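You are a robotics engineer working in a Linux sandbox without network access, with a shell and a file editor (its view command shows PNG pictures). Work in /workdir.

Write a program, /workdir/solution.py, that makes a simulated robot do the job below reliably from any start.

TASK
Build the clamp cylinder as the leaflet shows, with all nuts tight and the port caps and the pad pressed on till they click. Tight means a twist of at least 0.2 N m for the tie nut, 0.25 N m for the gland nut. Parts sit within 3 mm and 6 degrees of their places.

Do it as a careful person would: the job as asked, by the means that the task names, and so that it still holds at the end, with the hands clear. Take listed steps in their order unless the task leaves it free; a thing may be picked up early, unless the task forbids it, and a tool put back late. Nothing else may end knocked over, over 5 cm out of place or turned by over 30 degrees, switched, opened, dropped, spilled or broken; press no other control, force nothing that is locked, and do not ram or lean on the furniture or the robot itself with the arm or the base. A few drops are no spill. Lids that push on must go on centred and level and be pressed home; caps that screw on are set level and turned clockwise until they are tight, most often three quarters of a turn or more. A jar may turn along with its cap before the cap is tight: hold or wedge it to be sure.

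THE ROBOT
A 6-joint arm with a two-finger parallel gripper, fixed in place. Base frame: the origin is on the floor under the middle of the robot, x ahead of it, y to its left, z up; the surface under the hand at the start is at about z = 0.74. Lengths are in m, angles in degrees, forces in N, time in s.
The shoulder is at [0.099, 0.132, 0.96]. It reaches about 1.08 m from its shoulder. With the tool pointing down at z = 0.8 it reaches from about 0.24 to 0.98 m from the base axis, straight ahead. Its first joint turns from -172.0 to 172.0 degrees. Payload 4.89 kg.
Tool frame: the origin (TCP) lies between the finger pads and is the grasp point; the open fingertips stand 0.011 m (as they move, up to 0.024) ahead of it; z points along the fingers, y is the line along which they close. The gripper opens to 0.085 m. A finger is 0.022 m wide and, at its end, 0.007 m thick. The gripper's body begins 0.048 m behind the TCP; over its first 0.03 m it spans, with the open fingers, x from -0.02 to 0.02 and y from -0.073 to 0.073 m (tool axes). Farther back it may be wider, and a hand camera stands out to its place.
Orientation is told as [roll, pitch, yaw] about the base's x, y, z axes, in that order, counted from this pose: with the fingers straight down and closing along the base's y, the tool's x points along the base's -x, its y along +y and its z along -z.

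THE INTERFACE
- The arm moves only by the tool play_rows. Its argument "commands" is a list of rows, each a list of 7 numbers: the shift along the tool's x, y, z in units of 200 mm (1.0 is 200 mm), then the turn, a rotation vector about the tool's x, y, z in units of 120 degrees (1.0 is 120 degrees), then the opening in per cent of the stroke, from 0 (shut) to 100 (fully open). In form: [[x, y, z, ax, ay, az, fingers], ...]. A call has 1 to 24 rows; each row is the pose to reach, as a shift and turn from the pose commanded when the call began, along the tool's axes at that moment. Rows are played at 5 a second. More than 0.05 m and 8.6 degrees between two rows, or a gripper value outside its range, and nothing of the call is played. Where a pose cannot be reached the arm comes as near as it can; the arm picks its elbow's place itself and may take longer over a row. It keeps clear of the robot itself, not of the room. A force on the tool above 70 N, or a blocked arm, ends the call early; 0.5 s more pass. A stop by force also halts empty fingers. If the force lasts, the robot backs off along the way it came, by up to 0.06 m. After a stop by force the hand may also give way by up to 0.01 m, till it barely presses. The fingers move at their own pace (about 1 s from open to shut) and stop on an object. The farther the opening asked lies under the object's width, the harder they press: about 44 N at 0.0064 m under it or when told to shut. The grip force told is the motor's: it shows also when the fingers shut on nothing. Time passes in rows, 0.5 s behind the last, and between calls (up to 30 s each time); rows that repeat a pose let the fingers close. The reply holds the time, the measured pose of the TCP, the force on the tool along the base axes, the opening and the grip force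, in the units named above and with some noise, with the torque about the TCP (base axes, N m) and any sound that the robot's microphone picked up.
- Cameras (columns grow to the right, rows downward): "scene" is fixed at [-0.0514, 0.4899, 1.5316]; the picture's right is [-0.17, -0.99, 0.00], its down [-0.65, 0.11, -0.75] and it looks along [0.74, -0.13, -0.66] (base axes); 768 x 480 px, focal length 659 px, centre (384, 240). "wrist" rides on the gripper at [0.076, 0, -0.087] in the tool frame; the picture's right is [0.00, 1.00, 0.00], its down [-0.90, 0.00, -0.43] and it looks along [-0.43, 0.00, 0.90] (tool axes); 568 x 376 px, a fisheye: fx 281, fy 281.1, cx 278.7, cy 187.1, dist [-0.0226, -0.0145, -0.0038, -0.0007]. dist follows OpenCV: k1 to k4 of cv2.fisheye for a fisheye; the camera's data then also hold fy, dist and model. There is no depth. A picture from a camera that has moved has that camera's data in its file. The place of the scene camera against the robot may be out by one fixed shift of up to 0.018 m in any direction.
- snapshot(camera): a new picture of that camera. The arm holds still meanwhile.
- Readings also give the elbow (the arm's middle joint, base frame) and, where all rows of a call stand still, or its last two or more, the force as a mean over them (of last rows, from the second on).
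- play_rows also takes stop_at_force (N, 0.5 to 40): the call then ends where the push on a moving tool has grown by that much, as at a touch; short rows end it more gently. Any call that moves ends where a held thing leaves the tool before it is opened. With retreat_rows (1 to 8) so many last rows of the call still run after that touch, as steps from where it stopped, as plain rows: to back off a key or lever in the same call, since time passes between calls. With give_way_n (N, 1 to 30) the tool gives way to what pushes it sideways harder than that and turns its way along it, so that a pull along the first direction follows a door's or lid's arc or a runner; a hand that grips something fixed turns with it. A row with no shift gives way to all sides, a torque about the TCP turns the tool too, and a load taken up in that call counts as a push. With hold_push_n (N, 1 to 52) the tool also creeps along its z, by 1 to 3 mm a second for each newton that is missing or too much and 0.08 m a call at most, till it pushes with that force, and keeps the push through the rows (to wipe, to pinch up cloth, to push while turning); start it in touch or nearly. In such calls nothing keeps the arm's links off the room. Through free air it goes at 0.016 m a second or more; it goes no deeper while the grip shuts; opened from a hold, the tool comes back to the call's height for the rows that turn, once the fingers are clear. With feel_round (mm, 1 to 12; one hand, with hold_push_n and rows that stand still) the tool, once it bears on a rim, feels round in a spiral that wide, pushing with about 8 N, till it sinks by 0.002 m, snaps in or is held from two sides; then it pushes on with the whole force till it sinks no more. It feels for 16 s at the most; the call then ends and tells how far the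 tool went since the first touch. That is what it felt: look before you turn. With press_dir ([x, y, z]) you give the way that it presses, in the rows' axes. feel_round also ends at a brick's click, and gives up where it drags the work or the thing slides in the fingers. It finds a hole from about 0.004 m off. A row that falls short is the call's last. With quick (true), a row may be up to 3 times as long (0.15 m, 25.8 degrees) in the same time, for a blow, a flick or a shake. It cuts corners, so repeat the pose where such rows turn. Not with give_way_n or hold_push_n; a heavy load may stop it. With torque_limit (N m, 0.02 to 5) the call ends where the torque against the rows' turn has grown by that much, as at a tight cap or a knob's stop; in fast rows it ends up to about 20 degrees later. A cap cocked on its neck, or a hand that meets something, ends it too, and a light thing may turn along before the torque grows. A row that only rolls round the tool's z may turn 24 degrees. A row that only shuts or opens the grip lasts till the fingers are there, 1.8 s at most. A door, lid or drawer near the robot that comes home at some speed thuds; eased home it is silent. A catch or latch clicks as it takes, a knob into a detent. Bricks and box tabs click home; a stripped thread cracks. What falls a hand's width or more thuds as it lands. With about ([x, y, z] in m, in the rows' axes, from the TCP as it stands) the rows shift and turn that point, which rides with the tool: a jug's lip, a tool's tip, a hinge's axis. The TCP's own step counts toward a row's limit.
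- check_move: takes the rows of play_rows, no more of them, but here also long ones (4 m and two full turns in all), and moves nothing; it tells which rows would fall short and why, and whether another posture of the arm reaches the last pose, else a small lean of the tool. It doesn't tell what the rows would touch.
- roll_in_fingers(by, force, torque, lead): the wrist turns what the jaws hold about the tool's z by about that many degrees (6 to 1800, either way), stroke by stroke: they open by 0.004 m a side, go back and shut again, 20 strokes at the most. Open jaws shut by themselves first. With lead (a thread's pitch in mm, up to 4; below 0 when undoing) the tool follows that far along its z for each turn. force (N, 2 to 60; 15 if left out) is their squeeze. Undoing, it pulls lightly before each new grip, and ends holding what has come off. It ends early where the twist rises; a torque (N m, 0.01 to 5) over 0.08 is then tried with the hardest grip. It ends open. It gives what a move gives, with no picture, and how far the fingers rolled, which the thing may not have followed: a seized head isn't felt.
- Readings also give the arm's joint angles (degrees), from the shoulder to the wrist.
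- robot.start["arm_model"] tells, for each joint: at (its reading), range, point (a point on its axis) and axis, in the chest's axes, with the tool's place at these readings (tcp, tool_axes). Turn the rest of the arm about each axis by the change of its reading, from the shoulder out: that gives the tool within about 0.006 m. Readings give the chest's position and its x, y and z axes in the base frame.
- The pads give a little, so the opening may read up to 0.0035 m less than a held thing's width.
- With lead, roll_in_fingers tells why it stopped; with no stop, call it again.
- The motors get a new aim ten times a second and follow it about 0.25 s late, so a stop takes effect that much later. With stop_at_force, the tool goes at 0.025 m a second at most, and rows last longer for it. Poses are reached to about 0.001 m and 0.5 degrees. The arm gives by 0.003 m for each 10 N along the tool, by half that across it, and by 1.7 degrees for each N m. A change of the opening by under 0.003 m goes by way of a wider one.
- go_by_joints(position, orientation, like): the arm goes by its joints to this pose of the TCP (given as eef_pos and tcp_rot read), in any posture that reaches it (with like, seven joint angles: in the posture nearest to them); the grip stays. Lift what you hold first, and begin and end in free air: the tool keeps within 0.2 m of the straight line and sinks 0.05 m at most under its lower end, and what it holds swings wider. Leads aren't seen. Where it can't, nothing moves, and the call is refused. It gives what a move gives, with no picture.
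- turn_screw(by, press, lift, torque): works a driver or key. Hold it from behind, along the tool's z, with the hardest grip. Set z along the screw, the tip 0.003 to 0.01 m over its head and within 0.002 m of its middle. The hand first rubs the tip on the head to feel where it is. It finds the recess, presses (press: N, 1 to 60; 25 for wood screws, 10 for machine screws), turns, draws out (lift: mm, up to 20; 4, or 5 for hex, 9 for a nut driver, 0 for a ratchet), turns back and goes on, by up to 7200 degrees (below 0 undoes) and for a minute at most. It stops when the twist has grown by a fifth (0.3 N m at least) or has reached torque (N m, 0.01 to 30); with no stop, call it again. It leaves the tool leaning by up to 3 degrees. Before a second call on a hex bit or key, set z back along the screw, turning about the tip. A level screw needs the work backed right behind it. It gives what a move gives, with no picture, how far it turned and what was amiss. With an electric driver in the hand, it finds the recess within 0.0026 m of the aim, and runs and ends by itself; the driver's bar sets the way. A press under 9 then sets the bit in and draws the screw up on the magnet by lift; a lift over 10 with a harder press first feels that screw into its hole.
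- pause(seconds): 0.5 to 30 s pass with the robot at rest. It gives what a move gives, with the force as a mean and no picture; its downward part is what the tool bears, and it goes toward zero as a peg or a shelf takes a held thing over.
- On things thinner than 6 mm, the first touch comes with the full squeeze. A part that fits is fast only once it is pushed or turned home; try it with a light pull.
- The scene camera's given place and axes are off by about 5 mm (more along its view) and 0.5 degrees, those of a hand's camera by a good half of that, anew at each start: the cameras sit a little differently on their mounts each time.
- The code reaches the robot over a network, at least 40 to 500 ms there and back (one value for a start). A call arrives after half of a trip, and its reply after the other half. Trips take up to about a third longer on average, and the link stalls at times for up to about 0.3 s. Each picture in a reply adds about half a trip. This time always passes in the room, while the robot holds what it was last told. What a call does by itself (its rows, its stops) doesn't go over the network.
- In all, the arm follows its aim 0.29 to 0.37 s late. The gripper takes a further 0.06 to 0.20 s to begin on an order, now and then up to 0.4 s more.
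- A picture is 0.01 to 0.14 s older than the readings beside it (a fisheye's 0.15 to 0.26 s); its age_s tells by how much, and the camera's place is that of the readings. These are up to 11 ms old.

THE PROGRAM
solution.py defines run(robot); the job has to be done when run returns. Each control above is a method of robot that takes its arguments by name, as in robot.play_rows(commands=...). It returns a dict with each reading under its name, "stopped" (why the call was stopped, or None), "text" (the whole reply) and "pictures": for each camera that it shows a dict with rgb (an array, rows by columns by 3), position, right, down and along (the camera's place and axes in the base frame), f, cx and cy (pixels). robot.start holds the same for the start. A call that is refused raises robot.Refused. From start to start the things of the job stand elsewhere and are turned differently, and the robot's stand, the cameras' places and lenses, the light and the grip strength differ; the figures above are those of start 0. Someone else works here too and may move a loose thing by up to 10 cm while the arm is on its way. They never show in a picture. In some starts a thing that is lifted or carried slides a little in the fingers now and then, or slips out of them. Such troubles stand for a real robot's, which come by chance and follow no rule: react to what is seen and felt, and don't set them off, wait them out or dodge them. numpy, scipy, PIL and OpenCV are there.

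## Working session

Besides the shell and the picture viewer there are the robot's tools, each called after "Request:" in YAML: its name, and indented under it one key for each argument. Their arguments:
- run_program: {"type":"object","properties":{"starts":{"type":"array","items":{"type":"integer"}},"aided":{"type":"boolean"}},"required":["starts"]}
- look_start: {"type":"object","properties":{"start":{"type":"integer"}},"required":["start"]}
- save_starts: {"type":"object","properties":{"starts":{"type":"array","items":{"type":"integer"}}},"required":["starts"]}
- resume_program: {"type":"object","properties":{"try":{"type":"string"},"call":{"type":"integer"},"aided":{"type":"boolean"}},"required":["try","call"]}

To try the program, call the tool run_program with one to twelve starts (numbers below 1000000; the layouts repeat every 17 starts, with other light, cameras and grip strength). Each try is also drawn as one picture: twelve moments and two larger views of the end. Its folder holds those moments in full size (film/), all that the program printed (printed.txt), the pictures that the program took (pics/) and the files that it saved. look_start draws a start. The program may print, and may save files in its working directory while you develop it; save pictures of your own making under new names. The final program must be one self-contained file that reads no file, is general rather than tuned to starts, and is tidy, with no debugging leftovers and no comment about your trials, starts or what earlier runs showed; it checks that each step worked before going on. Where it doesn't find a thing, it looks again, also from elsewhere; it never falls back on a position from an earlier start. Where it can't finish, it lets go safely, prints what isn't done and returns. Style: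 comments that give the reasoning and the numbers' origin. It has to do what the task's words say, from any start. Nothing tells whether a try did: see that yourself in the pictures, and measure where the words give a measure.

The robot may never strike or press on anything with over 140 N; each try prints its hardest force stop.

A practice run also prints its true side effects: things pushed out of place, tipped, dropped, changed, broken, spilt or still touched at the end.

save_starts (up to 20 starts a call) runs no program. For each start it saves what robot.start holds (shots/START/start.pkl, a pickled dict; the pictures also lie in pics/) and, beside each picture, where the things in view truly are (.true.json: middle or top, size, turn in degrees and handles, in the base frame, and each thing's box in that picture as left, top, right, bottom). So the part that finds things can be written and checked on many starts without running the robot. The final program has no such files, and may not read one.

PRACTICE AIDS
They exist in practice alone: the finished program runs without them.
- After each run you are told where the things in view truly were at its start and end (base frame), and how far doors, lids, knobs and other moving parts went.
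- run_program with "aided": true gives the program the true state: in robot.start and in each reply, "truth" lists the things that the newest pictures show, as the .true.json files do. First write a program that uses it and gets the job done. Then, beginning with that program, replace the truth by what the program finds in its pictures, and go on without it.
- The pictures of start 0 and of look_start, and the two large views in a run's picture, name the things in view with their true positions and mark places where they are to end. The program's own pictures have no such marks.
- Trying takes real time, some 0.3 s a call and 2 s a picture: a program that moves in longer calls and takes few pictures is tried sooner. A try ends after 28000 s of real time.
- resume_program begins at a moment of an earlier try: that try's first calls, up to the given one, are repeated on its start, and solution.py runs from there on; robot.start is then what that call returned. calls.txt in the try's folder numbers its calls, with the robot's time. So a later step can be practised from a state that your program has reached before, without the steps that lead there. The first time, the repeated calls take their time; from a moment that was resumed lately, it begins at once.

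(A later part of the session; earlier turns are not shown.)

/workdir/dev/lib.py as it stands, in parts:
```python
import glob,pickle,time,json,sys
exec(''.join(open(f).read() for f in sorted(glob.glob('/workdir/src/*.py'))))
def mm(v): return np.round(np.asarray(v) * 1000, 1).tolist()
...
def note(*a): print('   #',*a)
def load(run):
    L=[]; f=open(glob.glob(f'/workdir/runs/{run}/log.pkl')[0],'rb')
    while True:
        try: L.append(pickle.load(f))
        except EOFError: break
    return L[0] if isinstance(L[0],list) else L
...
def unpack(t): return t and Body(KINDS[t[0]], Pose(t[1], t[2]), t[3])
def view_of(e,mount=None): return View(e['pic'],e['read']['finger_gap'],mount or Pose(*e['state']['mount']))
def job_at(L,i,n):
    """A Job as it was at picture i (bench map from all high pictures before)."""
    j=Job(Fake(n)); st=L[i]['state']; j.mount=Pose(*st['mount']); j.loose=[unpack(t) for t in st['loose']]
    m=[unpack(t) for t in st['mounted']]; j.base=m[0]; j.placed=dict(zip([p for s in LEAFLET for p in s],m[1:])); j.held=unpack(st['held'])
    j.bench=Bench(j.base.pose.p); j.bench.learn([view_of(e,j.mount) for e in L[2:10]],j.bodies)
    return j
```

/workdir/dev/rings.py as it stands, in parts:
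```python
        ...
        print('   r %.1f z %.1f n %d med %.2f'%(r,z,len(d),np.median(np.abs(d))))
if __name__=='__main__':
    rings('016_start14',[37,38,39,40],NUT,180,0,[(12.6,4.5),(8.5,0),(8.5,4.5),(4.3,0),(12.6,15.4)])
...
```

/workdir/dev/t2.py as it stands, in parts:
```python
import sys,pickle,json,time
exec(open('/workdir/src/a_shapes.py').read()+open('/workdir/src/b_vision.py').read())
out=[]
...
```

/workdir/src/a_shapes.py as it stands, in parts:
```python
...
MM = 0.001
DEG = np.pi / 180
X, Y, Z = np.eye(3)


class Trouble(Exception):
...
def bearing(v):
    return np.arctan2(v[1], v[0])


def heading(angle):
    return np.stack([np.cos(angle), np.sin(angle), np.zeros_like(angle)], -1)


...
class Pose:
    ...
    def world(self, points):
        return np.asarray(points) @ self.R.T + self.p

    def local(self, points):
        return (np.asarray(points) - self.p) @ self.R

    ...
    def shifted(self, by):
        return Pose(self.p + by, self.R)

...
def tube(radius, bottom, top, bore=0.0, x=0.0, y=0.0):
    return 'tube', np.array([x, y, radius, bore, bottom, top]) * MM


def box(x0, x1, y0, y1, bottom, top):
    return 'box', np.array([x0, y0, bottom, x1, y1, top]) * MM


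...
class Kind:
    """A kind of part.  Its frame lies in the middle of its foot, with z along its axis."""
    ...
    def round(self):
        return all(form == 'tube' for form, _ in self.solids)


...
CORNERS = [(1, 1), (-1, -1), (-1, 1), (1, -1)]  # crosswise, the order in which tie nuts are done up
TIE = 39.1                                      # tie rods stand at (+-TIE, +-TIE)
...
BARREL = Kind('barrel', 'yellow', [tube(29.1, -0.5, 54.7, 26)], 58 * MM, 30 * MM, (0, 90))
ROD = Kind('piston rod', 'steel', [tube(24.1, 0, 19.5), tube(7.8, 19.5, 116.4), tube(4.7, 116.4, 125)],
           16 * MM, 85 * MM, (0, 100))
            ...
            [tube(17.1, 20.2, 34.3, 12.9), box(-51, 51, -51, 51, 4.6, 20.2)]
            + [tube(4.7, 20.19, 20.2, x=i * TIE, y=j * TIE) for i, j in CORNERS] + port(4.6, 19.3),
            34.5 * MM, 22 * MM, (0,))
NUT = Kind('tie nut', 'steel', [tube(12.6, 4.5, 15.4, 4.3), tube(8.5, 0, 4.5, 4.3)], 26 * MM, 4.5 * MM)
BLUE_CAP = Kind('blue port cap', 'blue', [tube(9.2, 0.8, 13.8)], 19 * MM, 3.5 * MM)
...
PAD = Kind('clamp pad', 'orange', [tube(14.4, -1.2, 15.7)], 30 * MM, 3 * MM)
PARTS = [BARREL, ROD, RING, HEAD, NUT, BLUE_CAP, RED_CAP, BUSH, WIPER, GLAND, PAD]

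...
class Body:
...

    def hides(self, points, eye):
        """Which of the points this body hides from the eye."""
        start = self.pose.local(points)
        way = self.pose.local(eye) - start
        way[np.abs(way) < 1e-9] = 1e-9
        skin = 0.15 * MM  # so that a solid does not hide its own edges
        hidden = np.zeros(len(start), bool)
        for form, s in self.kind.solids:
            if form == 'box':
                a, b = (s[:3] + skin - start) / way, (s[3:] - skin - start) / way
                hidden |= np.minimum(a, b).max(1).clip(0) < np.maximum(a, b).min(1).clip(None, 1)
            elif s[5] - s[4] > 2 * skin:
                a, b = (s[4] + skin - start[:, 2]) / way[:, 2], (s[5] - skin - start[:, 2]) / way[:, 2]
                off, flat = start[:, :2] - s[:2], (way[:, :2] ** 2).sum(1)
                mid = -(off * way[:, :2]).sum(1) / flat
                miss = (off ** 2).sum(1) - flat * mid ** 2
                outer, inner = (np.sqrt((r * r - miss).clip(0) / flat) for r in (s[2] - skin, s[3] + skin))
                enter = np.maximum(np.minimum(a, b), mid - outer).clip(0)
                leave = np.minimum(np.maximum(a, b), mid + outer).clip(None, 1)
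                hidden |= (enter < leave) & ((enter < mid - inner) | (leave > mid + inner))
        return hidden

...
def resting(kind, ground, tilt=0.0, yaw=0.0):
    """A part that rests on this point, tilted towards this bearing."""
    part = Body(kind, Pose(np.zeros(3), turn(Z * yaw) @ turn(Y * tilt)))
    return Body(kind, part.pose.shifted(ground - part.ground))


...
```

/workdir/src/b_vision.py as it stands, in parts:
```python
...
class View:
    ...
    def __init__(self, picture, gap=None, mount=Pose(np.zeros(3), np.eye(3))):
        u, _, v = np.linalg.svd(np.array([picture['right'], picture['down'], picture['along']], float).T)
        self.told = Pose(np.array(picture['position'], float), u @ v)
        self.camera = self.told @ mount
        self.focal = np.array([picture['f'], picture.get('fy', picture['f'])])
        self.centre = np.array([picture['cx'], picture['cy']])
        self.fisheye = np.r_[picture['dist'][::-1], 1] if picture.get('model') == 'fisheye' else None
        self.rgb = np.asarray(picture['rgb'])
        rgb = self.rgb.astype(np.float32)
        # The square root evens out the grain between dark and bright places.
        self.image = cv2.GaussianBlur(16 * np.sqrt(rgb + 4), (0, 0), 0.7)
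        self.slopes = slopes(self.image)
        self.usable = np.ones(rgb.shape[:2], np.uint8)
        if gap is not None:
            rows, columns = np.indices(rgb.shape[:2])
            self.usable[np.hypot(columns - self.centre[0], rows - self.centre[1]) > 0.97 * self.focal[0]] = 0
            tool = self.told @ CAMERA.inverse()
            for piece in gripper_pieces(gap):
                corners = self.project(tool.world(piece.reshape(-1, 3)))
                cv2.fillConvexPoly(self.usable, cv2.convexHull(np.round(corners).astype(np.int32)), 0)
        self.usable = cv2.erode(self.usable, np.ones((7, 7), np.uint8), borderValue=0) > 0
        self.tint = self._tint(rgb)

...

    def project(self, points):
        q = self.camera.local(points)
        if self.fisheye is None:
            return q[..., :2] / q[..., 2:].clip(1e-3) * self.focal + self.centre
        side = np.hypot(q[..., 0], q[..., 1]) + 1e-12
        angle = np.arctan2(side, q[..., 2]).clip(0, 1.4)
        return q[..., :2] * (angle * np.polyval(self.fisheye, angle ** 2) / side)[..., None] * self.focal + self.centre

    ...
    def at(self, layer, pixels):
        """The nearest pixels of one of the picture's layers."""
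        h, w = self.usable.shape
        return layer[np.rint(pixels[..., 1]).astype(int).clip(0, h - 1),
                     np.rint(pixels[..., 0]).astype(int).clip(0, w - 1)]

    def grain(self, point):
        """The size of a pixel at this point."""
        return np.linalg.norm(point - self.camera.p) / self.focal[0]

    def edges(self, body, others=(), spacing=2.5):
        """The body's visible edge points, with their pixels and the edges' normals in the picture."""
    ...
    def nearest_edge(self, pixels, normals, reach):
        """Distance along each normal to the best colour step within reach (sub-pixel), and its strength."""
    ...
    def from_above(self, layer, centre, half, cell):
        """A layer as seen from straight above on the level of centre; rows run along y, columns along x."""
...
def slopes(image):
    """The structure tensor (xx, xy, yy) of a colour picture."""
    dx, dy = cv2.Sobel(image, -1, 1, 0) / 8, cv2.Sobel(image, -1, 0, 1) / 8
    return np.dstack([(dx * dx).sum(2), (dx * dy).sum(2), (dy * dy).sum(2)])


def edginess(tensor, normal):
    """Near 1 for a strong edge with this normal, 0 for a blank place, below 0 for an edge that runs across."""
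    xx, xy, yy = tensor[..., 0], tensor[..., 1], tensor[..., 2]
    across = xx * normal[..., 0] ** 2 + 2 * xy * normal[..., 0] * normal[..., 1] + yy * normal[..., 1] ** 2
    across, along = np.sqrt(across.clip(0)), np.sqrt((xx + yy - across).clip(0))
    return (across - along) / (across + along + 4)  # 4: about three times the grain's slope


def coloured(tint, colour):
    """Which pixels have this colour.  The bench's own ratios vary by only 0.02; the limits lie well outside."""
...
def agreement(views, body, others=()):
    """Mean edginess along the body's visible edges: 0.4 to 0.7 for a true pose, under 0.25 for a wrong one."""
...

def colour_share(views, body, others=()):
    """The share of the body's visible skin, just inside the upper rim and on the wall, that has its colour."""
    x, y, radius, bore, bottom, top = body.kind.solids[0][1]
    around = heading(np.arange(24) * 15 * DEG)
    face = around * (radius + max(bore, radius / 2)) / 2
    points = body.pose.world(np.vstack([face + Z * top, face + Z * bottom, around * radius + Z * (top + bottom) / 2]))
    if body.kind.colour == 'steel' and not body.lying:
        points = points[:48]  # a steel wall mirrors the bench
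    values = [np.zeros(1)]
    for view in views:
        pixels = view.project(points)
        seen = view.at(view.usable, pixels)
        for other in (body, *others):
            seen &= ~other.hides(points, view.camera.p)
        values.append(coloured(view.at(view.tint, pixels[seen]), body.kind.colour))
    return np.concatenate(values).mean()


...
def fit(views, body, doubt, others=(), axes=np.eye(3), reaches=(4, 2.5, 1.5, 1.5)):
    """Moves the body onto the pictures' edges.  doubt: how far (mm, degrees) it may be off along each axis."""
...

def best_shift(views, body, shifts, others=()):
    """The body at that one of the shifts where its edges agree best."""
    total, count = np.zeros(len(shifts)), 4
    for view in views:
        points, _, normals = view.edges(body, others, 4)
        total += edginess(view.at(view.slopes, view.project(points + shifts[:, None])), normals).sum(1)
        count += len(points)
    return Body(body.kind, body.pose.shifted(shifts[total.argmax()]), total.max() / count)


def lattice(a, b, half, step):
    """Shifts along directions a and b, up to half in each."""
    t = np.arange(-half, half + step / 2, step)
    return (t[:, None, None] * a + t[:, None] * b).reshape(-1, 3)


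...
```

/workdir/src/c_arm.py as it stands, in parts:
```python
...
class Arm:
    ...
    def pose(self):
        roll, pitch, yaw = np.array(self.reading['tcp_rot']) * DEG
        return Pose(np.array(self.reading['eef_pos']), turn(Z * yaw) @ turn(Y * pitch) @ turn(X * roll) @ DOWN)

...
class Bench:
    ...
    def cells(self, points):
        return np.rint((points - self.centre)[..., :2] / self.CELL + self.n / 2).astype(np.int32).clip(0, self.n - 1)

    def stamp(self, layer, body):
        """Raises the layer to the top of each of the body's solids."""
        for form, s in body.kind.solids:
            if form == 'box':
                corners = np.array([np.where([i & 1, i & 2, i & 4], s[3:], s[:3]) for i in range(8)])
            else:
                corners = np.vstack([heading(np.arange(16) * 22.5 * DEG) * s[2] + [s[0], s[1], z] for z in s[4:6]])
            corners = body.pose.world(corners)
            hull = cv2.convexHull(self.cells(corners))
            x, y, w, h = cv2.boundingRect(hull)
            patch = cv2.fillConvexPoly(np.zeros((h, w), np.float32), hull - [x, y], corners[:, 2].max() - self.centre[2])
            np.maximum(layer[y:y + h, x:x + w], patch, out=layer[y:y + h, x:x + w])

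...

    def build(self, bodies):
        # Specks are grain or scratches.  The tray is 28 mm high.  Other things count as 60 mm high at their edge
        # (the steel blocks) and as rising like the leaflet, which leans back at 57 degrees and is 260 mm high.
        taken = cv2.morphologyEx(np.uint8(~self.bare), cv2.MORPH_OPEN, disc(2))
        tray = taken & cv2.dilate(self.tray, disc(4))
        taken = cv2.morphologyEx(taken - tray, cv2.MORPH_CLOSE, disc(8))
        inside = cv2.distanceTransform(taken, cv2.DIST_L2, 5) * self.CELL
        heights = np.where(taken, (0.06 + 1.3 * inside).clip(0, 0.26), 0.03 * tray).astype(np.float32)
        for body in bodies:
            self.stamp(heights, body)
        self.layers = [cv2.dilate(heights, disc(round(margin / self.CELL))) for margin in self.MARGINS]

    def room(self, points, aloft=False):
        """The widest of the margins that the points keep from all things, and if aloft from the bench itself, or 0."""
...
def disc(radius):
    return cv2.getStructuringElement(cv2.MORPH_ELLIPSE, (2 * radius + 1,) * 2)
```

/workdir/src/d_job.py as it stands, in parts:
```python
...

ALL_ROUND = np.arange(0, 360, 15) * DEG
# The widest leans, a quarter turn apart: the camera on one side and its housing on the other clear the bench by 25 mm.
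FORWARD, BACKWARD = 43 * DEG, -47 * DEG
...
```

```bash
cd /workdir && cat > dev/ed.py <<'EOF'
A,B,C,D=('/workdir/src/'+n for n in ('a_shapes.py','b_vision.py','c_arm.py','d_job.py'))
def sub(path, old, new):
    s=open(path).read(); assert s.count(old)==1, (s.count(old), old); open(path,'w').write(s.replace(old,new))
def block(path,start,end,new):
    s=open(path).read(); assert s.count(start)==1,(s.count(start),start); i=s.index(start); j=s.index(end,i) if end else len(s); open(path,'w').write(s[:i]+new+s[j:])
EOF
python3 - <<'EOF'
exec(open('/workdir/dev/ed.py').read())
block(A,"NUT = Kind(","PARTS = [",'''NUT = Kind('tie nut', 'steel', [tube(12.6, 4.5, 15.4, 4.3), tube(8.5, 0, 4.5, 5)], 26 * MM, 4.5 * MM)
BLUE_CAP, RED_CAP = (Kind(f'{colour} port cap', colour, [tube(9.2, 9, 13.8), tube(9.2, 0.5, 9, 6.9)], 19 * MM, 3.5 * MM)
                     for colour in ('blue', 'red'))
BUSH = Kind('gland bush', 'yellow', [tube(16.1, 15.4, 24, 8.8), tube(11.4, 0, 15.4, 8.8)], 33 * MM, 17 * MM,
            (0, 74, 180))
WIPER = Kind('wiper', 'green', [tube(14.3, 0, 10.9, 8.9)], 29 * MM, 3 * MM, (0, 90))
GLAND = Kind('gland nut', 'steel', [tube(22.4, 28, 31.8, 9.5), tube(22.4, -1, 28, 19)], 46 * MM, 12 * MM)
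PAD = Kind('clamp pad', 'orange', [tube(14.5, 8.2, 15.7), tube(14.5, -1, 8.2, 6.5)], 30 * MM, 3 * MM)
''')
sub(A,'''    def hides(self, points, eye):''','''    def hulls(self):
        """For each solid, points whose convex hull it fills."""
        for form, s in self.kind.solids:
            if form == 'box':
                yield self.pose.world(list(product(*zip(s[:3], s[3:]))))
            else:
                yield self.pose.world(np.vstack([heading(ALL_ROUND) * s[2] + [s[0], s[1], z] for z in s[4:6]]))

    def hides(self, points, eye):''')
sub(A,"X, Y, Z = np.eye(3)\n","X, Y, Z = np.eye(3)\nALL_ROUND = np.arange(0, 360, 15) * DEG\n")
sub(D,"ALL_ROUND = np.arange(0, 360, 15) * DEG\n","")
block(C,"        for form, s in body.kind.solids:\n            if form == 'box':\n                corners","            hull = cv2","        for corners in body.hulls():\n")
block(B,"def colour_share(","    values = [np.zeros(1)]",'''def colour_share(views, body, others=()):
    """The share of the body's visible skin, on the faces and the wall, that has its colour."""
    points, around = [], heading(ALL_ROUND)
    for _, (_, _, radius, bore, bottom, top) in body.kind.solids[:1 if body.standing else 2]:
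        points += [around * (radius + max(bore, radius / 2)) / 2 + Z * z for z in (bottom, top)]
        if body.kind.colour != 'steel' or body.lying:  # an upright steel wall mirrors the bench
            points.append(around * radius + Z * (bottom + top) / 2)
    points = body.pose.world(np.vstack(points))
''')
block(B,"def best_shift(","def lattice",'''def best_shift(views, body, shifts, others=(), blur=0.0):
    """The body at that one of the shifts where its edges agree best.  With blur, edges so far off still count."""
    total, count = np.zeros(len(shifts)), 4
    for view in views:
        points, _, normals = view.edges(body, others, 4)
        tensor = view.blurred(round(blur / view.grain(body.middle)))
        total += edginess(view.at(tensor, view.project(points + shifts[:, None])), normals).sum(1)
        count += len(points)
    return Body(body.kind, body.pose.shifted(shifts[total.argmax()]), total.max() / count)


''')
sub(B,'''    def project(self, points):''','''    def blurred(self, pixels):
        if pixels not in self.blurs:
            self.blurs[pixels] = cv2.GaussianBlur(self.slopes, (0, 0), pixels)
        return self.blurs[pixels]

    def without(self, bodies):
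        """The usable pixels that show none of these bodies."""
        free = self.usable.astype(np.uint8)
        for corners in (corners for body in bodies for corners in body.hulls()):
            cv2.fillConvexPoly(free, cv2.convexHull(np.rint(self.project(corners)).astype(np.int32)), 0)
        return cv2.erode(free, np.ones((3, 3), np.uint8)) > 0

    def project(self, points):''')
sub(B,"        self.slopes = slopes(self.image)\n","        self.slopes = slopes(self.image)\n        self.blurs = {0: self.slopes}\n")
open(B,'a').write('''

def identify(views, kind, ground, others):
    """The best fit of a round part that rests near this point in any way."""
    half = max(15 * MM, kind.height / 3)
    shifts = lattice(X, Y, half, half / 10)
    fits = []
    for tilt in kind.rests:
        guesses = [best_shift(views, resting(kind, ground, tilt * DEG, yaw * DEG), shifts, others, half / 20)
                   for yaw in range(0, 360 if tilt % 180 else 1, 10)]
        fits += [fit(views, guess, (3, 3, 0, 0, 0, 8), others)
                 for guess in sorted(guesses, key=lambda guess: -guess.score)[:6]]
    note('fits', kind.name, [(round(b.tilt / DEG), round(bearing(b.pose.R[:, 2]) / DEG), round(float(b.score), 2)) for b in sorted(fits, key=lambda b: -b.score)[:9]])
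    return max(fits, key=lambda body: body.score)
''')
sub(C,'''    def build(self, bodies):''','''    def odd_spots(self, views, colour, bodies):
        """Points of the bench, bare before, where all pictures now show this colour and no known body explains it."""
        level, size = self.centre + Z * 8 * MM, (7, 7)
        least = np.full(self.bare.shape, np.inf, np.float32)
        for view in views:
            free = view.without(bodies)
            seen = view.from_above(free, level, self.HALF, self.CELL)
            paint = view.from_above(free & coloured(view.tint, colour), level, self.HALF, self.CELL) * self.bare
            share = cv2.blur(paint, size) / cv2.blur(seen, size).clip(0.5)
            least = np.where(cv2.blur(seen, size) > 0.5, np.minimum(least, share), least)
        least = cv2.GaussianBlur(np.where(np.isfinite(least), least, 0), (0, 0), 1.5)
        rows, columns = np.nonzero((least == cv2.dilate(least, disc(10))) & (least > 0.1))
        order = np.argsort(-least[rows, columns])
        note('odd', colour, np.round(least[rows, columns][order], 2)[:8].tolist())
        return list(self.centre + np.c_[columns - self.n / 2, rows - self.n / 2, 0 * rows][order] * self.CELL)

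    def build(self, bodies):''')
EOF
cat > dev/idt.py <<'EOF'
exec(open('/workdir/dev/lib.py').read())
NAMES={'barrel':'cylinder barrel','head':'cylinder head','blue port cap':'port cap','red port cap':'port cap'}
for run,i0,kind,yaw in [('016_start14',37,NUT,0),('016_start14',31,NUT,180),('016_start1',12,NUT,30),('016_start1',22,RED_CAP,-105),('016_start11',40,BLUE_CAP,-60),('016_start1',38,GLAND,0),('016_start1',32,GLAND,60),('016_start2',12,BUSH,165),('016_start14',50,BUSH,-30),('016_start14',12,WIPER,-30),('016_start11',12,BARREL,-120),('016_start11',23,ROD,-90)]:
    L=load(run); views=[view_of(L[i]) for i in (i0,i0+2,i0+3)]; e=L[i0]
    t=max((t for t in e['truth'] if t['name']==NAMES.get(kind.name,kind.name)),key=lambda t:t['tilt'])
    others=[unpack(t) for t in e['state']['mounted']]; g=np.r_[t['centre'][:2],others[0].pose.p[2]]+[0.006,-0.005,0]; t0=time.time()
    b=identify(views,kind,g,others); print('true',t['tilt'],yaw,'err',mm(b.pose.world(Z*kind.height/2)-t['centre']),'colour',round(colour_share(views,b),2),round(time.time()-t0,1),'s')
for run,n,i0 in [('015_start4',4,121),('015_start4',4,125),('015_start4',4,129),('015_start6',6,39),('015_start6',6,58),('015_start15',15,53),('015_start15',15,57),('015_start15',15,61)]:
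    L=load(run); j=job_at(L,i0+4,n); views=[view_of(L[i]) for i in range(i0,i0+4)]
    T=[t['centre'] for i in range(i0,i0+4) for t in L[i]['truth'] if t['tilt']>30]
    S=j.bench.odd_spots(views,'steel',j.bodies); print(run,i0,T[:1] and mm(j.base.pose.local(T[0]))[:2],[mm(j.base.pose.local(s))[:2] for s in S[:5]])
EOF
python3 dev/idt.py
```

```text
   # fits tie nut [(180, 0, 0.47), (0, 0, 0.32), (90, -13, 0.17), (90, -19, 0.17), (90, -179, 0.17), (90, 170, 0.17), (90, 166, 0.16), (90, 18, 0.16)]
true 180 0 err [0.9, -0.8, 0.5] colour 0.99 1.4 s
   # fits tie nut [(90, 178, 0.34), (90, 179, 0.34), (90, 177, 0.34), (90, -2, 0.27), (90, -1, 0.27), (90, 0, 0.26), (0, 0, 0.19), (180, 0, 0.12)]
true 90 180 err [0.9, -0.8, 0.4] colour 0.97 1.1 s
   # fits tie nut [(90, 30, 0.36), (90, 30, 0.36), (90, 30, 0.36), (90, -150, 0.24), (0, 0, 0.21), (180, 0, 0.17), (90, 118, 0.16), (90, -160, 0.15)]
true 90 30 err [0.4, 0.6, 0.6] colour 0.89 1.4 s
   # fits red port cap [(90, -103, 0.42), (90, -104, 0.42), (90, -104, 0.42), (90, -101, 0.4), (90, 77, 0.34), (90, 77, 0.34), (0, 0, 0.32), (180, 0, 0.29)]
true 89 -105 err [0.2, 0.7, 0.2] colour 0.9 1.3 s
   # fits blue port cap [(0, 0, 0.32), (180, 0, 0.3), (90, -162, 0.24), (90, 31, 0.22), (90, 19, 0.22), (90, -148, 0.21), (90, 37, 0.21), (90, -139, 0.21)]
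true 89 -60 err [-0.9, 1.4, -2.6] colour 0.86 1.0 s
   # fits gland nut [(180, 0, 0.5), (0, 0, 0.36), (90, -112, 0.21), (90, -103, 0.18), (90, -123, 0.18), (90, -130, 0.18), (90, -140, 0.17), (90, -152, 0.15)]
true 180 0 err [0.7, 0.6, -0.1] colour 0.99 4.1 s
   # fits gland nut [(90, 61, 0.34), (90, -119, 0.26), (90, 53, 0.21), (90, -126, 0.2), (90, 68, 0.19), (90, 151, 0.16), (0, 0, 0.13), (180, 0, 0.12)]
true 90 60 err [0.1, -0.2, -0.6] colour 0.95 3.9 s
   # fits gland bush [(74, 164, 0.41), (74, 165, 0.41), (74, 162, 0.39), (74, 171, 0.31), (180, 0, 0.16), (0, 0, 0.14), (74, -172, 0.13), (74, 41, 0.13)]
true 74 165 err [-0.4, 0.7, -1.2] colour 0.89 1.5 s
   # fits gland bush [(74, -30, 0.41), (74, -30, 0.41), (74, -31, 0.39), (74, 79, 0.19), (74, 72, 0.17), (74, -43, 0.17), (180, 0, 0.14), (0, 0, 0.12)]
true 74 -30 err [-0.1, -0.0, -0.7] colour 0.93 1.7 s
   # fits wiper [(90, -31, 0.52), (90, 149, 0.52), (90, -30, 0.52), (90, 150, 0.52), (90, -30, 0.52), (90, 150, 0.52), (0, 0, 0.18)]
true 90 -30 err [0.2, -0.1, -0.9] colour 0.95 1.1 s
   # fits barrel [(90, -120, 0.6), (90, 60, 0.6), (90, 63, 0.46), (90, -117, 0.45), (90, -125, 0.38), (90, 55, 0.37), (0, 0, 0.14)]
true 90 -120 err [-0.2, -0.7, -0.4] colour 0.92 2.6 s
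   # fits piston rod [(100, -90, 0.37), (100, -100, 0.17), (100, -81, 0.16), (100, 81, 0.14), (100, -108, 0.11), (100, -71, 0.07), (0, 0, 0.04)]
true 100 -90 err [0.9, -0.5, -0.4] colour 0.92 2.2 s
   # odd steel [0.9200000166893005, 0.8500000238418579, 0.8100000023841858, 0.7699999809265137, 0.7300000190734863, 0.7300000190734863, 0.7200000286102295, 0.6899999976158142]
015_start4 121 [-191.1, -157.8] [[103.7, -589.8], [-79.4, -305.2], [-187.2, -165.4], [-67.0, -227.6], [518.2, -364.0]]
   # odd steel [1.0, 1.0, 1.0, 1.0, 1.0, 1.0, 1.0, 1.0]
015_start4 125 [-191.1, -157.8] [[320.6, -296.9], [318.1, -296.9], [310.6, -294.4], [323.1, -296.9], [313.1, -294.4]]
   # odd steel [1.0, 1.0, 1.0, 1.0, 1.0, 1.0, 1.0, 1.0]
015_start4 129 [-191.1, -157.8] [[-341.8, -353.2], [-344.3, -353.2], [-346.8, -353.2], [-349.3, -353.2], [-351.8, -353.2]]
   # odd steel [1.0, 1.0, 1.0, 1.0, 1.0, 1.0, 1.0, 1.0]
015_start6 39 [35.2, 127.6] [[269.0, -335.8], [266.5, -335.8], [264.0, -335.8], [366.5, -338.6], [361.5, -338.6]]
   # odd steel [1.0, 1.0, 1.0, 1.0, 1.0, 1.0, 1.0, 1.0]
015_start6 58 [35.2, 127.6] [[306.6, -310.9], [304.1, -310.9], [309.1, -313.4], [306.6, -313.4], [304.1, -313.4]]
   # odd steel [0.9399999976158142, 0.9100000262260437, 0.8799999952316284, 0.8700000047683716, 0.8500000238418579, 0.7799999713897705, 0.7699999809265137, 0.6899999976158142]
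015_start15 53 [8.5, -84.9] [[533.2, -351.1], [448.5, -269.6], [862.9, 104.3], [400.6, -334.9], [-52.3, -489.6]]
   # odd steel [1.0, 1.0, 1.0, 1.0, 1.0, 1.0, 1.0, 1.0]
015_start15 57 [8.5, -84.9] [[315.8, -288.8], [314.1, -290.6], [312.3, -292.3], [310.5, -294.1], [308.8, -295.8]]
   # odd steel [1.0, 1.0, 1.0, 1.0, 1.0, 1.0, 1.0, 1.0]
015_start15 61 [8.5, -84.9] [[-343.6, -335.2], [-345.4, -336.9], [-347.2, -338.7], [-348.9, -340.5], [-350.7, -342.2]]
```

```bash
cd /workdir && python3 - <<'EOF'
exec(open('/workdir/dev/ed.py').read())
block(C,"    def odd_spots(","    def room(",'''    def odd_spots(self, views, colour, bodies):
        """Points on the open bench where all pictures show this colour and no known body explains it."""
        self.build([])
        level, open_ = self.centre + Z * 8 * MM, self.heights == 0
        least, around, count = np.ones(open_.shape, np.float32), 0, 0
        for view in views:
            free = view.without(bodies)
            seen, paint, bare = (view.from_above(free & layer, level, self.HALF, self.CELL)
                                 for layer in (True, coloured(view.tint, colour), coloured(view.tint, 'bench')))
            seen_here = cv2.blur(seen, (7, 7))
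            least = np.where(seen_here > 0.4, np.minimum(least, cv2.blur(paint * open_, (7, 7)) / seen_here.clip(0.4)), least)
            around = around + (seen_here > 0.4) * cv2.blur(bare, (35, 35)) / cv2.blur(seen, (35, 35)).clip(0.1)
            count = count + (seen_here > 0.4)
        # A part is small, with bench around it; what lies beyond the bench's edges is not.
        merit = cv2.GaussianBlur(least * (around / np.maximum(count, 1)) ** 2 * (count / 2).clip(0, 1), (0, 0), 1.5)
        rows, columns = np.nonzero((merit == cv2.dilate(merit, disc(10))) & (merit > 0.05))
        order = np.argsort(-merit[rows, columns])
        self.merit = merit
        note('odd', colour, [round(float(m), 2) for m in merit[rows, columns][order][:8]])
        return list(self.centre + np.c_[columns - self.n / 2, rows - self.n / 2, 0 * rows][order] * self.CELL)

    def build(self, bodies):
        # Specks are grain or scratches.  The tray is 28 mm high.  Other things count as 60 mm high at their edge
        # (the steel blocks) and as rising like the leaflet, which leans back at 57 degrees and is 260 mm high.
        taken = cv2.morphologyEx(np.uint8(~self.bare), cv2.MORPH_OPEN, disc(2))
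        tray = taken & cv2.dilate(self.tray, disc(4))
        taken = cv2.morphologyEx(taken - tray, cv2.MORPH_CLOSE, disc(8))
        inside = cv2.distanceTransform(taken, cv2.DIST_L2, 5) * self.CELL
        self.heights = np.where(taken, (0.06 + 1.3 * inside).clip(0, 0.26), 0.03 * tray).astype(np.float32)
        for body in bodies:
            self.stamp(self.heights, body)
        self.layers = [cv2.dilate(self.heights, disc(round(margin / self.CELL))) for margin in self.MARGINS]

''')
EOF
cat > dev/odd.py <<'EOF'
exec(open('/workdir/dev/lib.py').read())
ims=[]
for run,n,i0 in [('015_start4',4,121),('015_start4',4,125),('015_start4',4,129),('015_start6',6,39),('015_start6',6,58),('015_start15',15,53),('015_start15',15,57),('015_start15',15,61)]:
    L=load(run); j=job_at(L,i0+4,n); views=[view_of(L[i]) for i in range(i0,i0+4)]
    T=[t['centre'] for i in range(i0,i0+4) for t in L[i]['truth'] if t['tilt']>30]
    S=j.bench.odd_spots(views,'steel',j.bodies); print(run,i0,T[:1] and mm(j.base.pose.local(T[0]))[:2],[mm(j.base.pose.local(s))[:2] for s in S[:5]])
    im=np.dstack([(j.bench.heights>0)*120,(j.bench.heights>0)*60,(j.bench.merit*600).clip(0,255)]).astype(np.uint8); cv2.circle(im,tuple(j.bench.cells(np.array(T[0])).tolist()),10,(0,255,0)); ims.append(cv2.resize(im,(320,320),interpolation=cv2.INTER_AREA))
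cv2.imwrite('/workdir/v/a.png',np.vstack([np.hstack(ims[:4]),np.hstack(ims[4:])]))
L=load('016_start11'); views=[view_of(L[i]) for i in (40,42,43)]; t=max((t for t in L[40]['truth'] if t['name']=='port cap'),key=lambda t:t['tilt'])
for yaw in (-60,120):
  for vs in [views]+[[v] for v in views]:
    b=fit(vs,resting(BLUE_CAP,np.r_[t['centre'][:2],0.7395],90*DEG,yaw*DEG),(3,3,0,0,0,8)); print(yaw,round(b.score,2),round(bearing(b.pose.R[:,2])/DEG),mm(b.middle-t['centre']))
EOF
python3 dev/odd.py
```

```text
   # odd steel [0.35, 0.34, 0.34, 0.21, 0.18, 0.17, 0.17, 0.16]
015_start4 121 [-191.1, -157.8] [[-187.2, -160.4], [443.1, -276.6], [677.0, 241.4], [-462.0, -268.4], [-77.2, -170.2]]
   # odd steel [0.51, 0.5, 0.48, 0.41, 0.41, 0.4, 0.4, 0.35]
015_start4 125 [-191.1, -157.8] [[-301.8, -340.6], [-256.8, -338.0], [-334.3, -340.7], [-319.4, -293.1], [699.4, 301.4]]
   # odd steel [0.36, 0.3, 0.24, 0.22, 0.17, 0.17, 0.17, 0.16]
015_start4 129 [-191.1, -157.8] [[-189.7, -160.4], [443.0, -261.6], [440.1, -71.6], [225.3, -169.5], [400.7, -361.7]]
   # odd steel [0.47, 0.46, 0.46, 0.44, 0.29, 0.29, 0.27, 0.24]
015_start6 39 [35.2, 127.6] [[324.2, -268.5], [356.7, -261.0], [376.9, -193.6], [284.4, -220.8], [264.6, -138.3]]
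   # odd steel [0.37, 0.37, 0.34, 0.26, 0.23, 0.22, 0.21, 0.2]
015_start6 58 [35.2, 127.6] [[354.6, -151.0], [32.9, 132.4], [-483.4, -313.6], [-165.5, -164.5], [242.1, -135.7]]
   # odd steel [0.57, 0.4, 0.3, 0.24, 0.21, 0.19, 0.16, 0.15]
015_start15 53 [8.5, -84.9] [[8.7, -90.2], [443.2, -271.4], [398.8, -329.6], [9.0, 61.9], [-47.6, 62.0]]
   # odd steel [0.67, 0.4, 0.25, 0.21, 0.15, 0.15, 0.15, 0.13]
015_start15 57 [8.5, -84.9] [[6.9, -84.9], [690.0, 299.1], [-486.8, -315.4], [-175.4, -167.6], [229.5, -166.6]]
   # odd steel [0.67, 0.34, 0.26, 0.23, 0.22, 0.17, 0.17, 0.15]
015_start15 61 [8.5, -84.9] [[8.7, -86.6], [437.8, -290.8], [24.9, 63.6], [-659.0, 165.7], [-90.0, 86.8]]
-60 0.26 -59 [-0.0, 0.5, -0.3]
-60 0.23 -57 [0.3, 0.5, -0.3]
-60 0.14 -60 [-0.2, 0.4, -0.3]
-60 0.42 -59 [-0.1, 0.6, -0.3]
120 0.24 123 [0.5, -0.2, -0.3]
120 0.22 119 [0.7, -0.8, -0.3]
120 0.2 123 [0.4, -0.4, -0.3]
120 0.3 121 [0.2, 0.1, -0.3]
```

View /workdir/v/a.png

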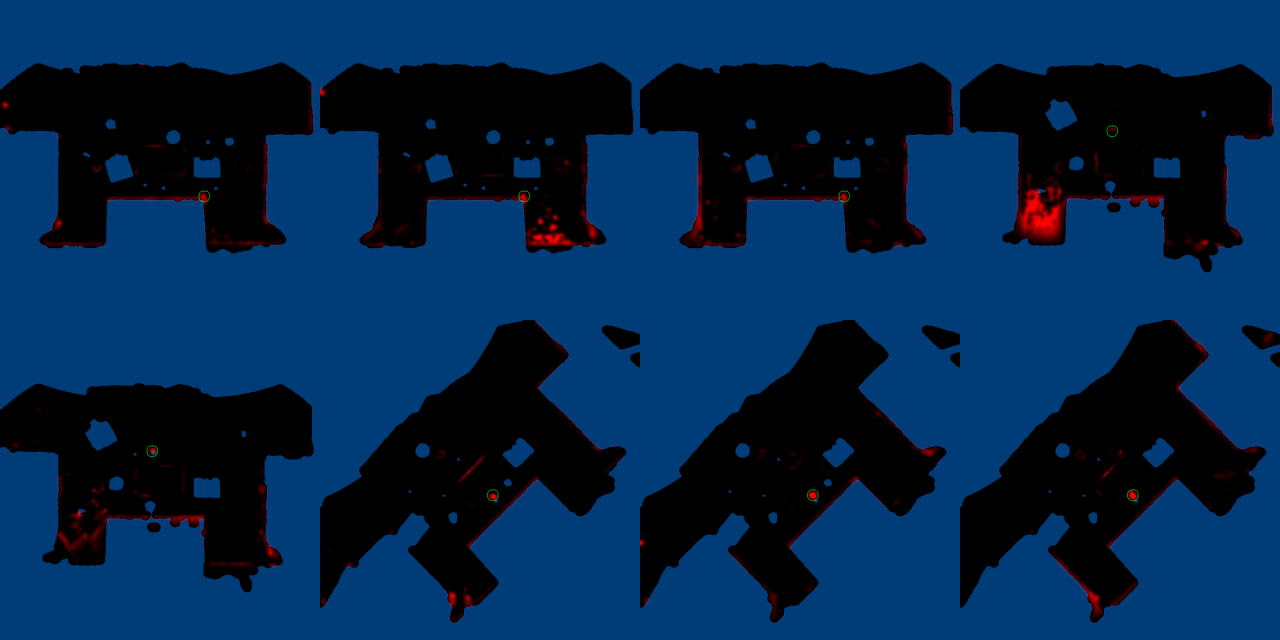

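```bash
cd /workdir && cat > dev/ov.py <<'EOF'
exec(open('/workdir/dev/lib.py').read())
def ov(v,b,h=30,s=5,others=()):
    c=v.project(b.middle).clip(h,[568-h,376-h]).astype(int); im=cv2.resize(v.rgb[c[1]-h:c[1]+h,c[0]-h:c[0]+h,::-1],None,fx=s,fy=s,interpolation=cv2.INTER_CUBIC)
    _,px,n=v.edges(b,others); e=edginess(v.at(v.slopes,px),n)
    for q,a in zip(px,e): cv2.circle(im,tuple(np.rint((q-c+h+.5)*s-.5).astype(int).tolist()),2,(0,255,0) if a>.4 else (0,255,255) if a>.15 else (0,0,255),-1)
    return im
def sheet(ims,n=4):
    while len(ims)%n: ims.append(ims[0]*0)
    cv2.imwrite('/workdir/v/a.png',np.vstack([np.hstack(ims[i:i+n]) for i in range(0,len(ims),n)]))
if __name__=='__main__':
    L=load('016_start11'); views=[view_of(L[i]) for i in (40,41,42,43)]; t=max((t for t in L[40]['truth'] if t['name']=='port cap'),key=lambda t:t['tilt'])
    ims=[]
    for tilt in (90,0):
        b=fit(views,resting(BLUE_CAP,np.r_[t['centre'][:2],0.7395],tilt*DEG,-60*DEG),(3,3,0,0,0,8)); ims+=[ov(v,b) for v in views]
    sheet(ims)
EOF
python3 dev/ov.py
```

```text
(no output)
```

View /workdir/v/a.png

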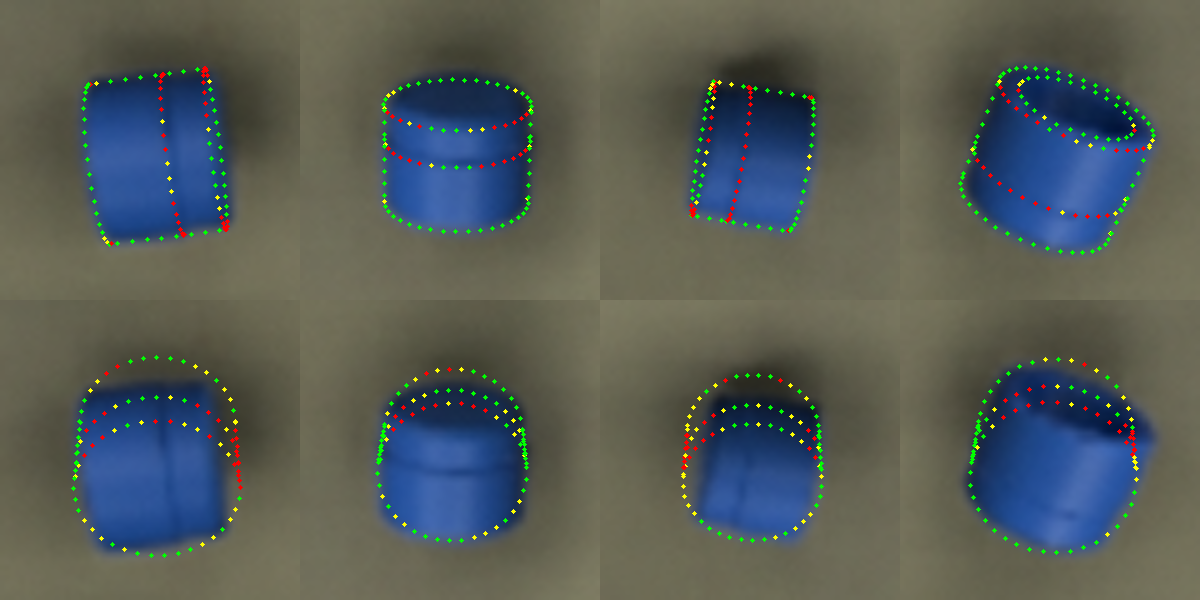

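```bash
cd /workdir && python3 - <<'EOF'
exec(open('/workdir/dev/ed.py').read())
sub(A,"[tube(9.2, 9, 13.8), tube(9.2, 0.5, 9, 6.9)]","[tube(9.2, 0.5, 13.8), circle(6.9, 0.5)]")
sub(A,"[tube(14.5, 8.2, 15.7), tube(14.5, -1, 8.2, 6.5)]","[tube(14.4, -1, 15.7), circle(6.5, -1)]")
sub(A,"[tube(4.7, 20.19, 20.2, x=i * TIE, y=j * TIE) for i, j in CORNERS]","[circle(4.7, 20.2, i * TIE, j * TIE) for i, j in CORNERS]")
sub(A,"def box(",'''def circle(radius, z, x=0.0, y=0.0):
    """The mouth of a hole."""
    return tube(radius, z, z, x=x, y=y)


def box(''')
sub(B,"def colour_share(",'''def closeness(views, body, others=()):
    """Like agreement(), but an edge counts only as far as it is sharp and right on the outline; no shadow passes."""
    values = []
    for view in views:
        _, pixels, normals = view.edges(body, others)
        distance, strength = view.nearest_edge(pixels, normals, 2.5)
        values.append(edginess(view.at(view.slopes, pixels), normals).clip(0) * (strength > 0) * np.exp(-distance ** 2))
    values = np.concatenate(values)
    return values.sum() / (len(values) + 4)


def colour_share(''')
block(B,"    note('fits'",None,'''    note('fits', kind.name, [(round(b.tilt / DEG), round(bearing(b.pose.R[:, 2]) / DEG), round(float(b.score), 2), round(float(closeness(views, b, others)), 2)) for b in sorted(fits, key=lambda b: -closeness(views, b, others))[:8]])
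    return max(fits, key=lambda body: closeness(views, body, others))
''')
block(C,"    def odd_spots(","    def build(",'''    def odd_spots(self, views, colour, bodies):
        """Points on the open bench where all pictures show a small thing that no known body explains."""
        self.build([])
        level, window = self.centre + Z * 10 * MM, (9, 9)
        open_ = cv2.erode(np.uint8(self.heights == 0), disc(1))
        least, painted, count = np.ones(open_.shape, np.float32), 0, 0
        for view in views:
            free = view.without(bodies)
            seen, paint, tensor = (view.from_above(layer, level, self.HALF, self.CELL) for layer in
                                   (free, free & coloured(view.tint, colour), view.blurred(1) * free[..., None]))
            xx, xy, yy = cv2.blur(tensor * open_[..., None], window).transpose(2, 0, 1)
            # Edges in two directions: neither glare nor the straight edge of a big thing has them.
            corner = np.sqrt(((xx + yy) / 2 - np.hypot((xx - yy) / 2, xy)).clip(0))
            in_view = cv2.blur(seen, window) > 0.5
            least = np.where(in_view, np.minimum(least, corner / (corner + 4)), least)
            painted = np.maximum(painted, in_view * cv2.blur(paint * open_, window))
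            count = count + in_view
        merit = least * (4 * painted).clip(0, 1) * (count / 2).clip(0, 1)
        rows, columns = np.nonzero((merit == cv2.dilate(merit, disc(10))) & (merit > 0.15))
        order = np.argsort(-merit[rows, columns])
        self.merit = merit
        note('odd', colour, [round(float(m), 2) for m in merit[rows, columns][order][:8]])
        return list(self.centre + np.c_[columns - self.n / 2, rows - self.n / 2, 0 * rows][order] * self.CELL)

''')
sub(B,"return cv2.erode(free, np.ones((3, 3), np.uint8)) > 0","return cv2.erode(free, np.ones((7, 7), np.uint8)) > 0")
EOF
sed -i '/^for run,n,i0/,$d' dev/idt.py; sed -i '/^L=load(.016_start11/,$d' dev/odd.py; sed -i "s/j.bench.learn(\[view_of(e,j.mount) for e in L\[2:10\]\],j.bodies)/j.bench.learn([view_of(e,j.mount) for e in L[2:10]],[j.base]+[unpack(t) for t in L[10]['state']['loose']])/" dev/lib.py; python3 dev/idt.py & python3 dev/odd.py > v/p1.txt; wait; cat v/p1.txt
```

```text
   # fits tie nut [(180, 0, 0.47, 0.35), (0, 0, 0.32, 0.22), (90, -179, 0.17, 0.15), (90, 18, 0.16, 0.14), (90, 170, 0.17, 0.14), (90, -13, 0.17, 0.13), (90, 166, 0.16, 0.13), (90, -19, 0.17, 0.12)]
true 180 0 err [0.9, -0.8, 0.5] colour 0.99 1.3 s
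   # fits tie nut [(90, 177, 0.34, 0.23), (90, 179, 0.34, 0.23), (90, 178, 0.34, 0.23), (90, -1, 0.27, 0.2), (90, -2, 0.27, 0.19), (90, 0, 0.26, 0.19), (0, 0, 0.19, 0.14), (180, 0, 0.12, 0.1)]
true 90 180 err [0.7, -0.8, 0.4] colour 0.96 1.3 s
   # fits tie nut [(90, 30, 0.36, 0.27), (90, 30, 0.36, 0.27), (90, 30, 0.36, 0.27), (90, -150, 0.24, 0.19), (0, 0, 0.21, 0.13), (90, -160, 0.15, 0.13), (90, 118, 0.16, 0.12), (180, 0, 0.17, 0.11)]
true 90 30 err [0.4, 0.6, 0.6] colour 0.89 1.7 s
   # fits red port cap [(90, -104, 0.52, 0.35), (90, -103, 0.53, 0.34), (90, -103, 0.53, 0.34), (90, 77, 0.52, 0.34), (90, 77, 0.52, 0.34), (90, 77, 0.51, 0.34), (0, 0, 0.35, 0.17), (180, 0, 0.24, 0.11)]
true 89 -105 err [0.1, 0.7, 0.2] colour 0.96 1.4 s
   # fits blue port cap [(90, -59, 0.44, 0.33), (90, -58, 0.45, 0.32), (90, 123, 0.43, 0.3), (90, 30, 0.3, 0.17), (90, -151, 0.28, 0.16), (0, 0, 0.33, 0.16), (90, 34, 0.28, 0.16), (180, 0, 0.28, 0.12)]
true 89 -60 err [-0.1, 0.6, -0.3] colour 0.99 0.9 s
   # fits gland nut [(180, 0, 0.5, 0.33), (0, 0, 0.36, 0.24), (90, -112, 0.21, 0.13), (90, -103, 0.18, 0.11), (90, -123, 0.18, 0.1), (90, -130, 0.18, 0.09), (90, -140, 0.17, 0.09), (90, -152, 0.15, 0.08)]
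true 180 0 err [0.7, 0.6, -0.1] colour 0.99 3.2 s
   # fits gland nut [(90, 61, 0.34, 0.22), (90, -119, 0.26, 0.19), (90, 151, 0.16, 0.13), (90, 68, 0.19, 0.12), (90, 53, 0.21, 0.12), (90, -126, 0.2, 0.12), (0, 0, 0.13, 0.1), (180, 0, 0.12, 0.09)]
true 90 60 err [0.1, -0.2, -0.6] colour 0.95 3.4 s
   # fits gland bush [(74, 164, 0.41, 0.26), (74, 165, 0.41, 0.26), (74, 162, 0.39, 0.24), (74, 171, 0.31, 0.18), (74, -172, 0.13, 0.1), (0, 0, 0.14, 0.1), (74, 41, 0.13, 0.09), (180, 0, 0.16, 0.08)]
true 74 165 err [-0.4, 0.7, -1.2] colour 0.89 1.9 s
   # fits gland bush [(74, -30, 0.41, 0.29), (74, -30, 0.41, 0.29), (74, -31, 0.39, 0.27), (74, -43, 0.17, 0.12), (74, 72, 0.17, 0.11), (74, 79, 0.19, 0.11), (0, 0, 0.12, 0.1), (180, 0, 0.14, 0.08)]
true 74 -30 err [-0.1, -0.0, -0.7] colour 0.93 2.1 s
   # fits wiper [(90, -30, 0.52, 0.38), (90, 150, 0.52, 0.38), (90, -30, 0.52, 0.37), (90, 150, 0.52, 0.37), (90, -31, 0.52, 0.37), (90, 149, 0.52, 0.37), (0, 0, 0.18, 0.09)]
true 90 -30 err [0.3, -0.1, -0.9] colour 0.96 1.3 s
   # fits barrel [(90, 60, 0.6, 0.29), (90, -120, 0.6, 0.29), (90, -117, 0.45, 0.19), (90, 63, 0.46, 0.19), (90, -125, 0.38, 0.17), (90, 55, 0.37, 0.17), (0, 0, 0.14, 0.07)]
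true 90 -120 err [0.1, -0.3, -0.4] colour 0.92 2.9 s
   # fits piston rod [(100, -90, 0.37, 0.26), (100, -100, 0.17, 0.1), (100, 81, 0.14, 0.1), (100, -81, 0.16, 0.09), (100, -108, 0.11, 0.07), (0, 0, 0.04, 0.06), (100, -71, 0.07, 0.06)]
true 100 -90 err [0.9, -0.5, -0.4] colour 0.92 2.4 s
   # odd steel [0.71, 0.54, 0.49, 0.45, 0.44, 0.37, 0.35, 0.34]
015_start4 121 [-191.1, -157.8] [[-182.2, -162.9], [438.1, -289.1], [-457.0, -248.4], [-222.5, 17.1], [227.8, -162.0]]
   # odd steel [0.8, 0.59, 0.58, 0.57, 0.51, 0.47, 0.4, 0.39]
015_start4 125 [-191.1, -157.8] [[-189.7, -160.4], [270.6, -287.0], [268.2, -359.5], [-471.9, -278.4], [-474.3, -328.5]]
   # odd steel [0.75, 0.6, 0.6, 0.58, 0.46, 0.4, 0.4, 0.39]
015_start4 129 [-191.1, -157.8] [[-189.7, -162.9], [458.2, -339.1], [-221.8, -370.4], [-281.9, -283.1], [230.3, -164.5]]
   # odd steel [0.73, 0.7, 0.7, 0.69, 0.63, 0.51, 0.46, 0.45]
015_start6 39 [35.2, 127.6] [[-155.5, -174.5], [-218.6, -374.4], [-70.5, -187.3], [44.4, -202.6], [-459.7, 103.8]]
   # odd steel [0.75, 0.72, 0.69, 0.61, 0.58, 0.56, 0.52, 0.5]
015_start6 58 [35.2, 127.6] [[-150.5, -174.6], [258.9, -358.3], [-80.5, -179.8], [-231.1, -384.3], [44.4, -200.1]]
   # odd steel [0.65, 0.61, 0.59, 0.59, 0.5, 0.49, 0.46, 0.39]
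015_start15 53 [8.5, -84.9] [[3.3, -95.5], [-454.8, -251.9], [442.2, 115.8], [439.6, -285.5], [-191.6, -356.7]]
   # odd steel [0.75, 0.68, 0.59, 0.55, 0.55, 0.55, 0.47, 0.41]
015_start15 57 [8.5, -84.9] [[283.9, -370.0], [8.7, -86.6], [-195.2, -363.8], [-182.4, -167.6], [440.4, 117.5]]
   # odd steel [0.74, 0.61, 0.61, 0.54, 0.47, 0.44, 0.44, 0.42]
015_start15 61 [8.5, -84.9] [[6.9, -88.4], [460.7, -338.6], [-200.5, -369.1], [-281.7, -301.7], [-461.2, 112.3]]
```

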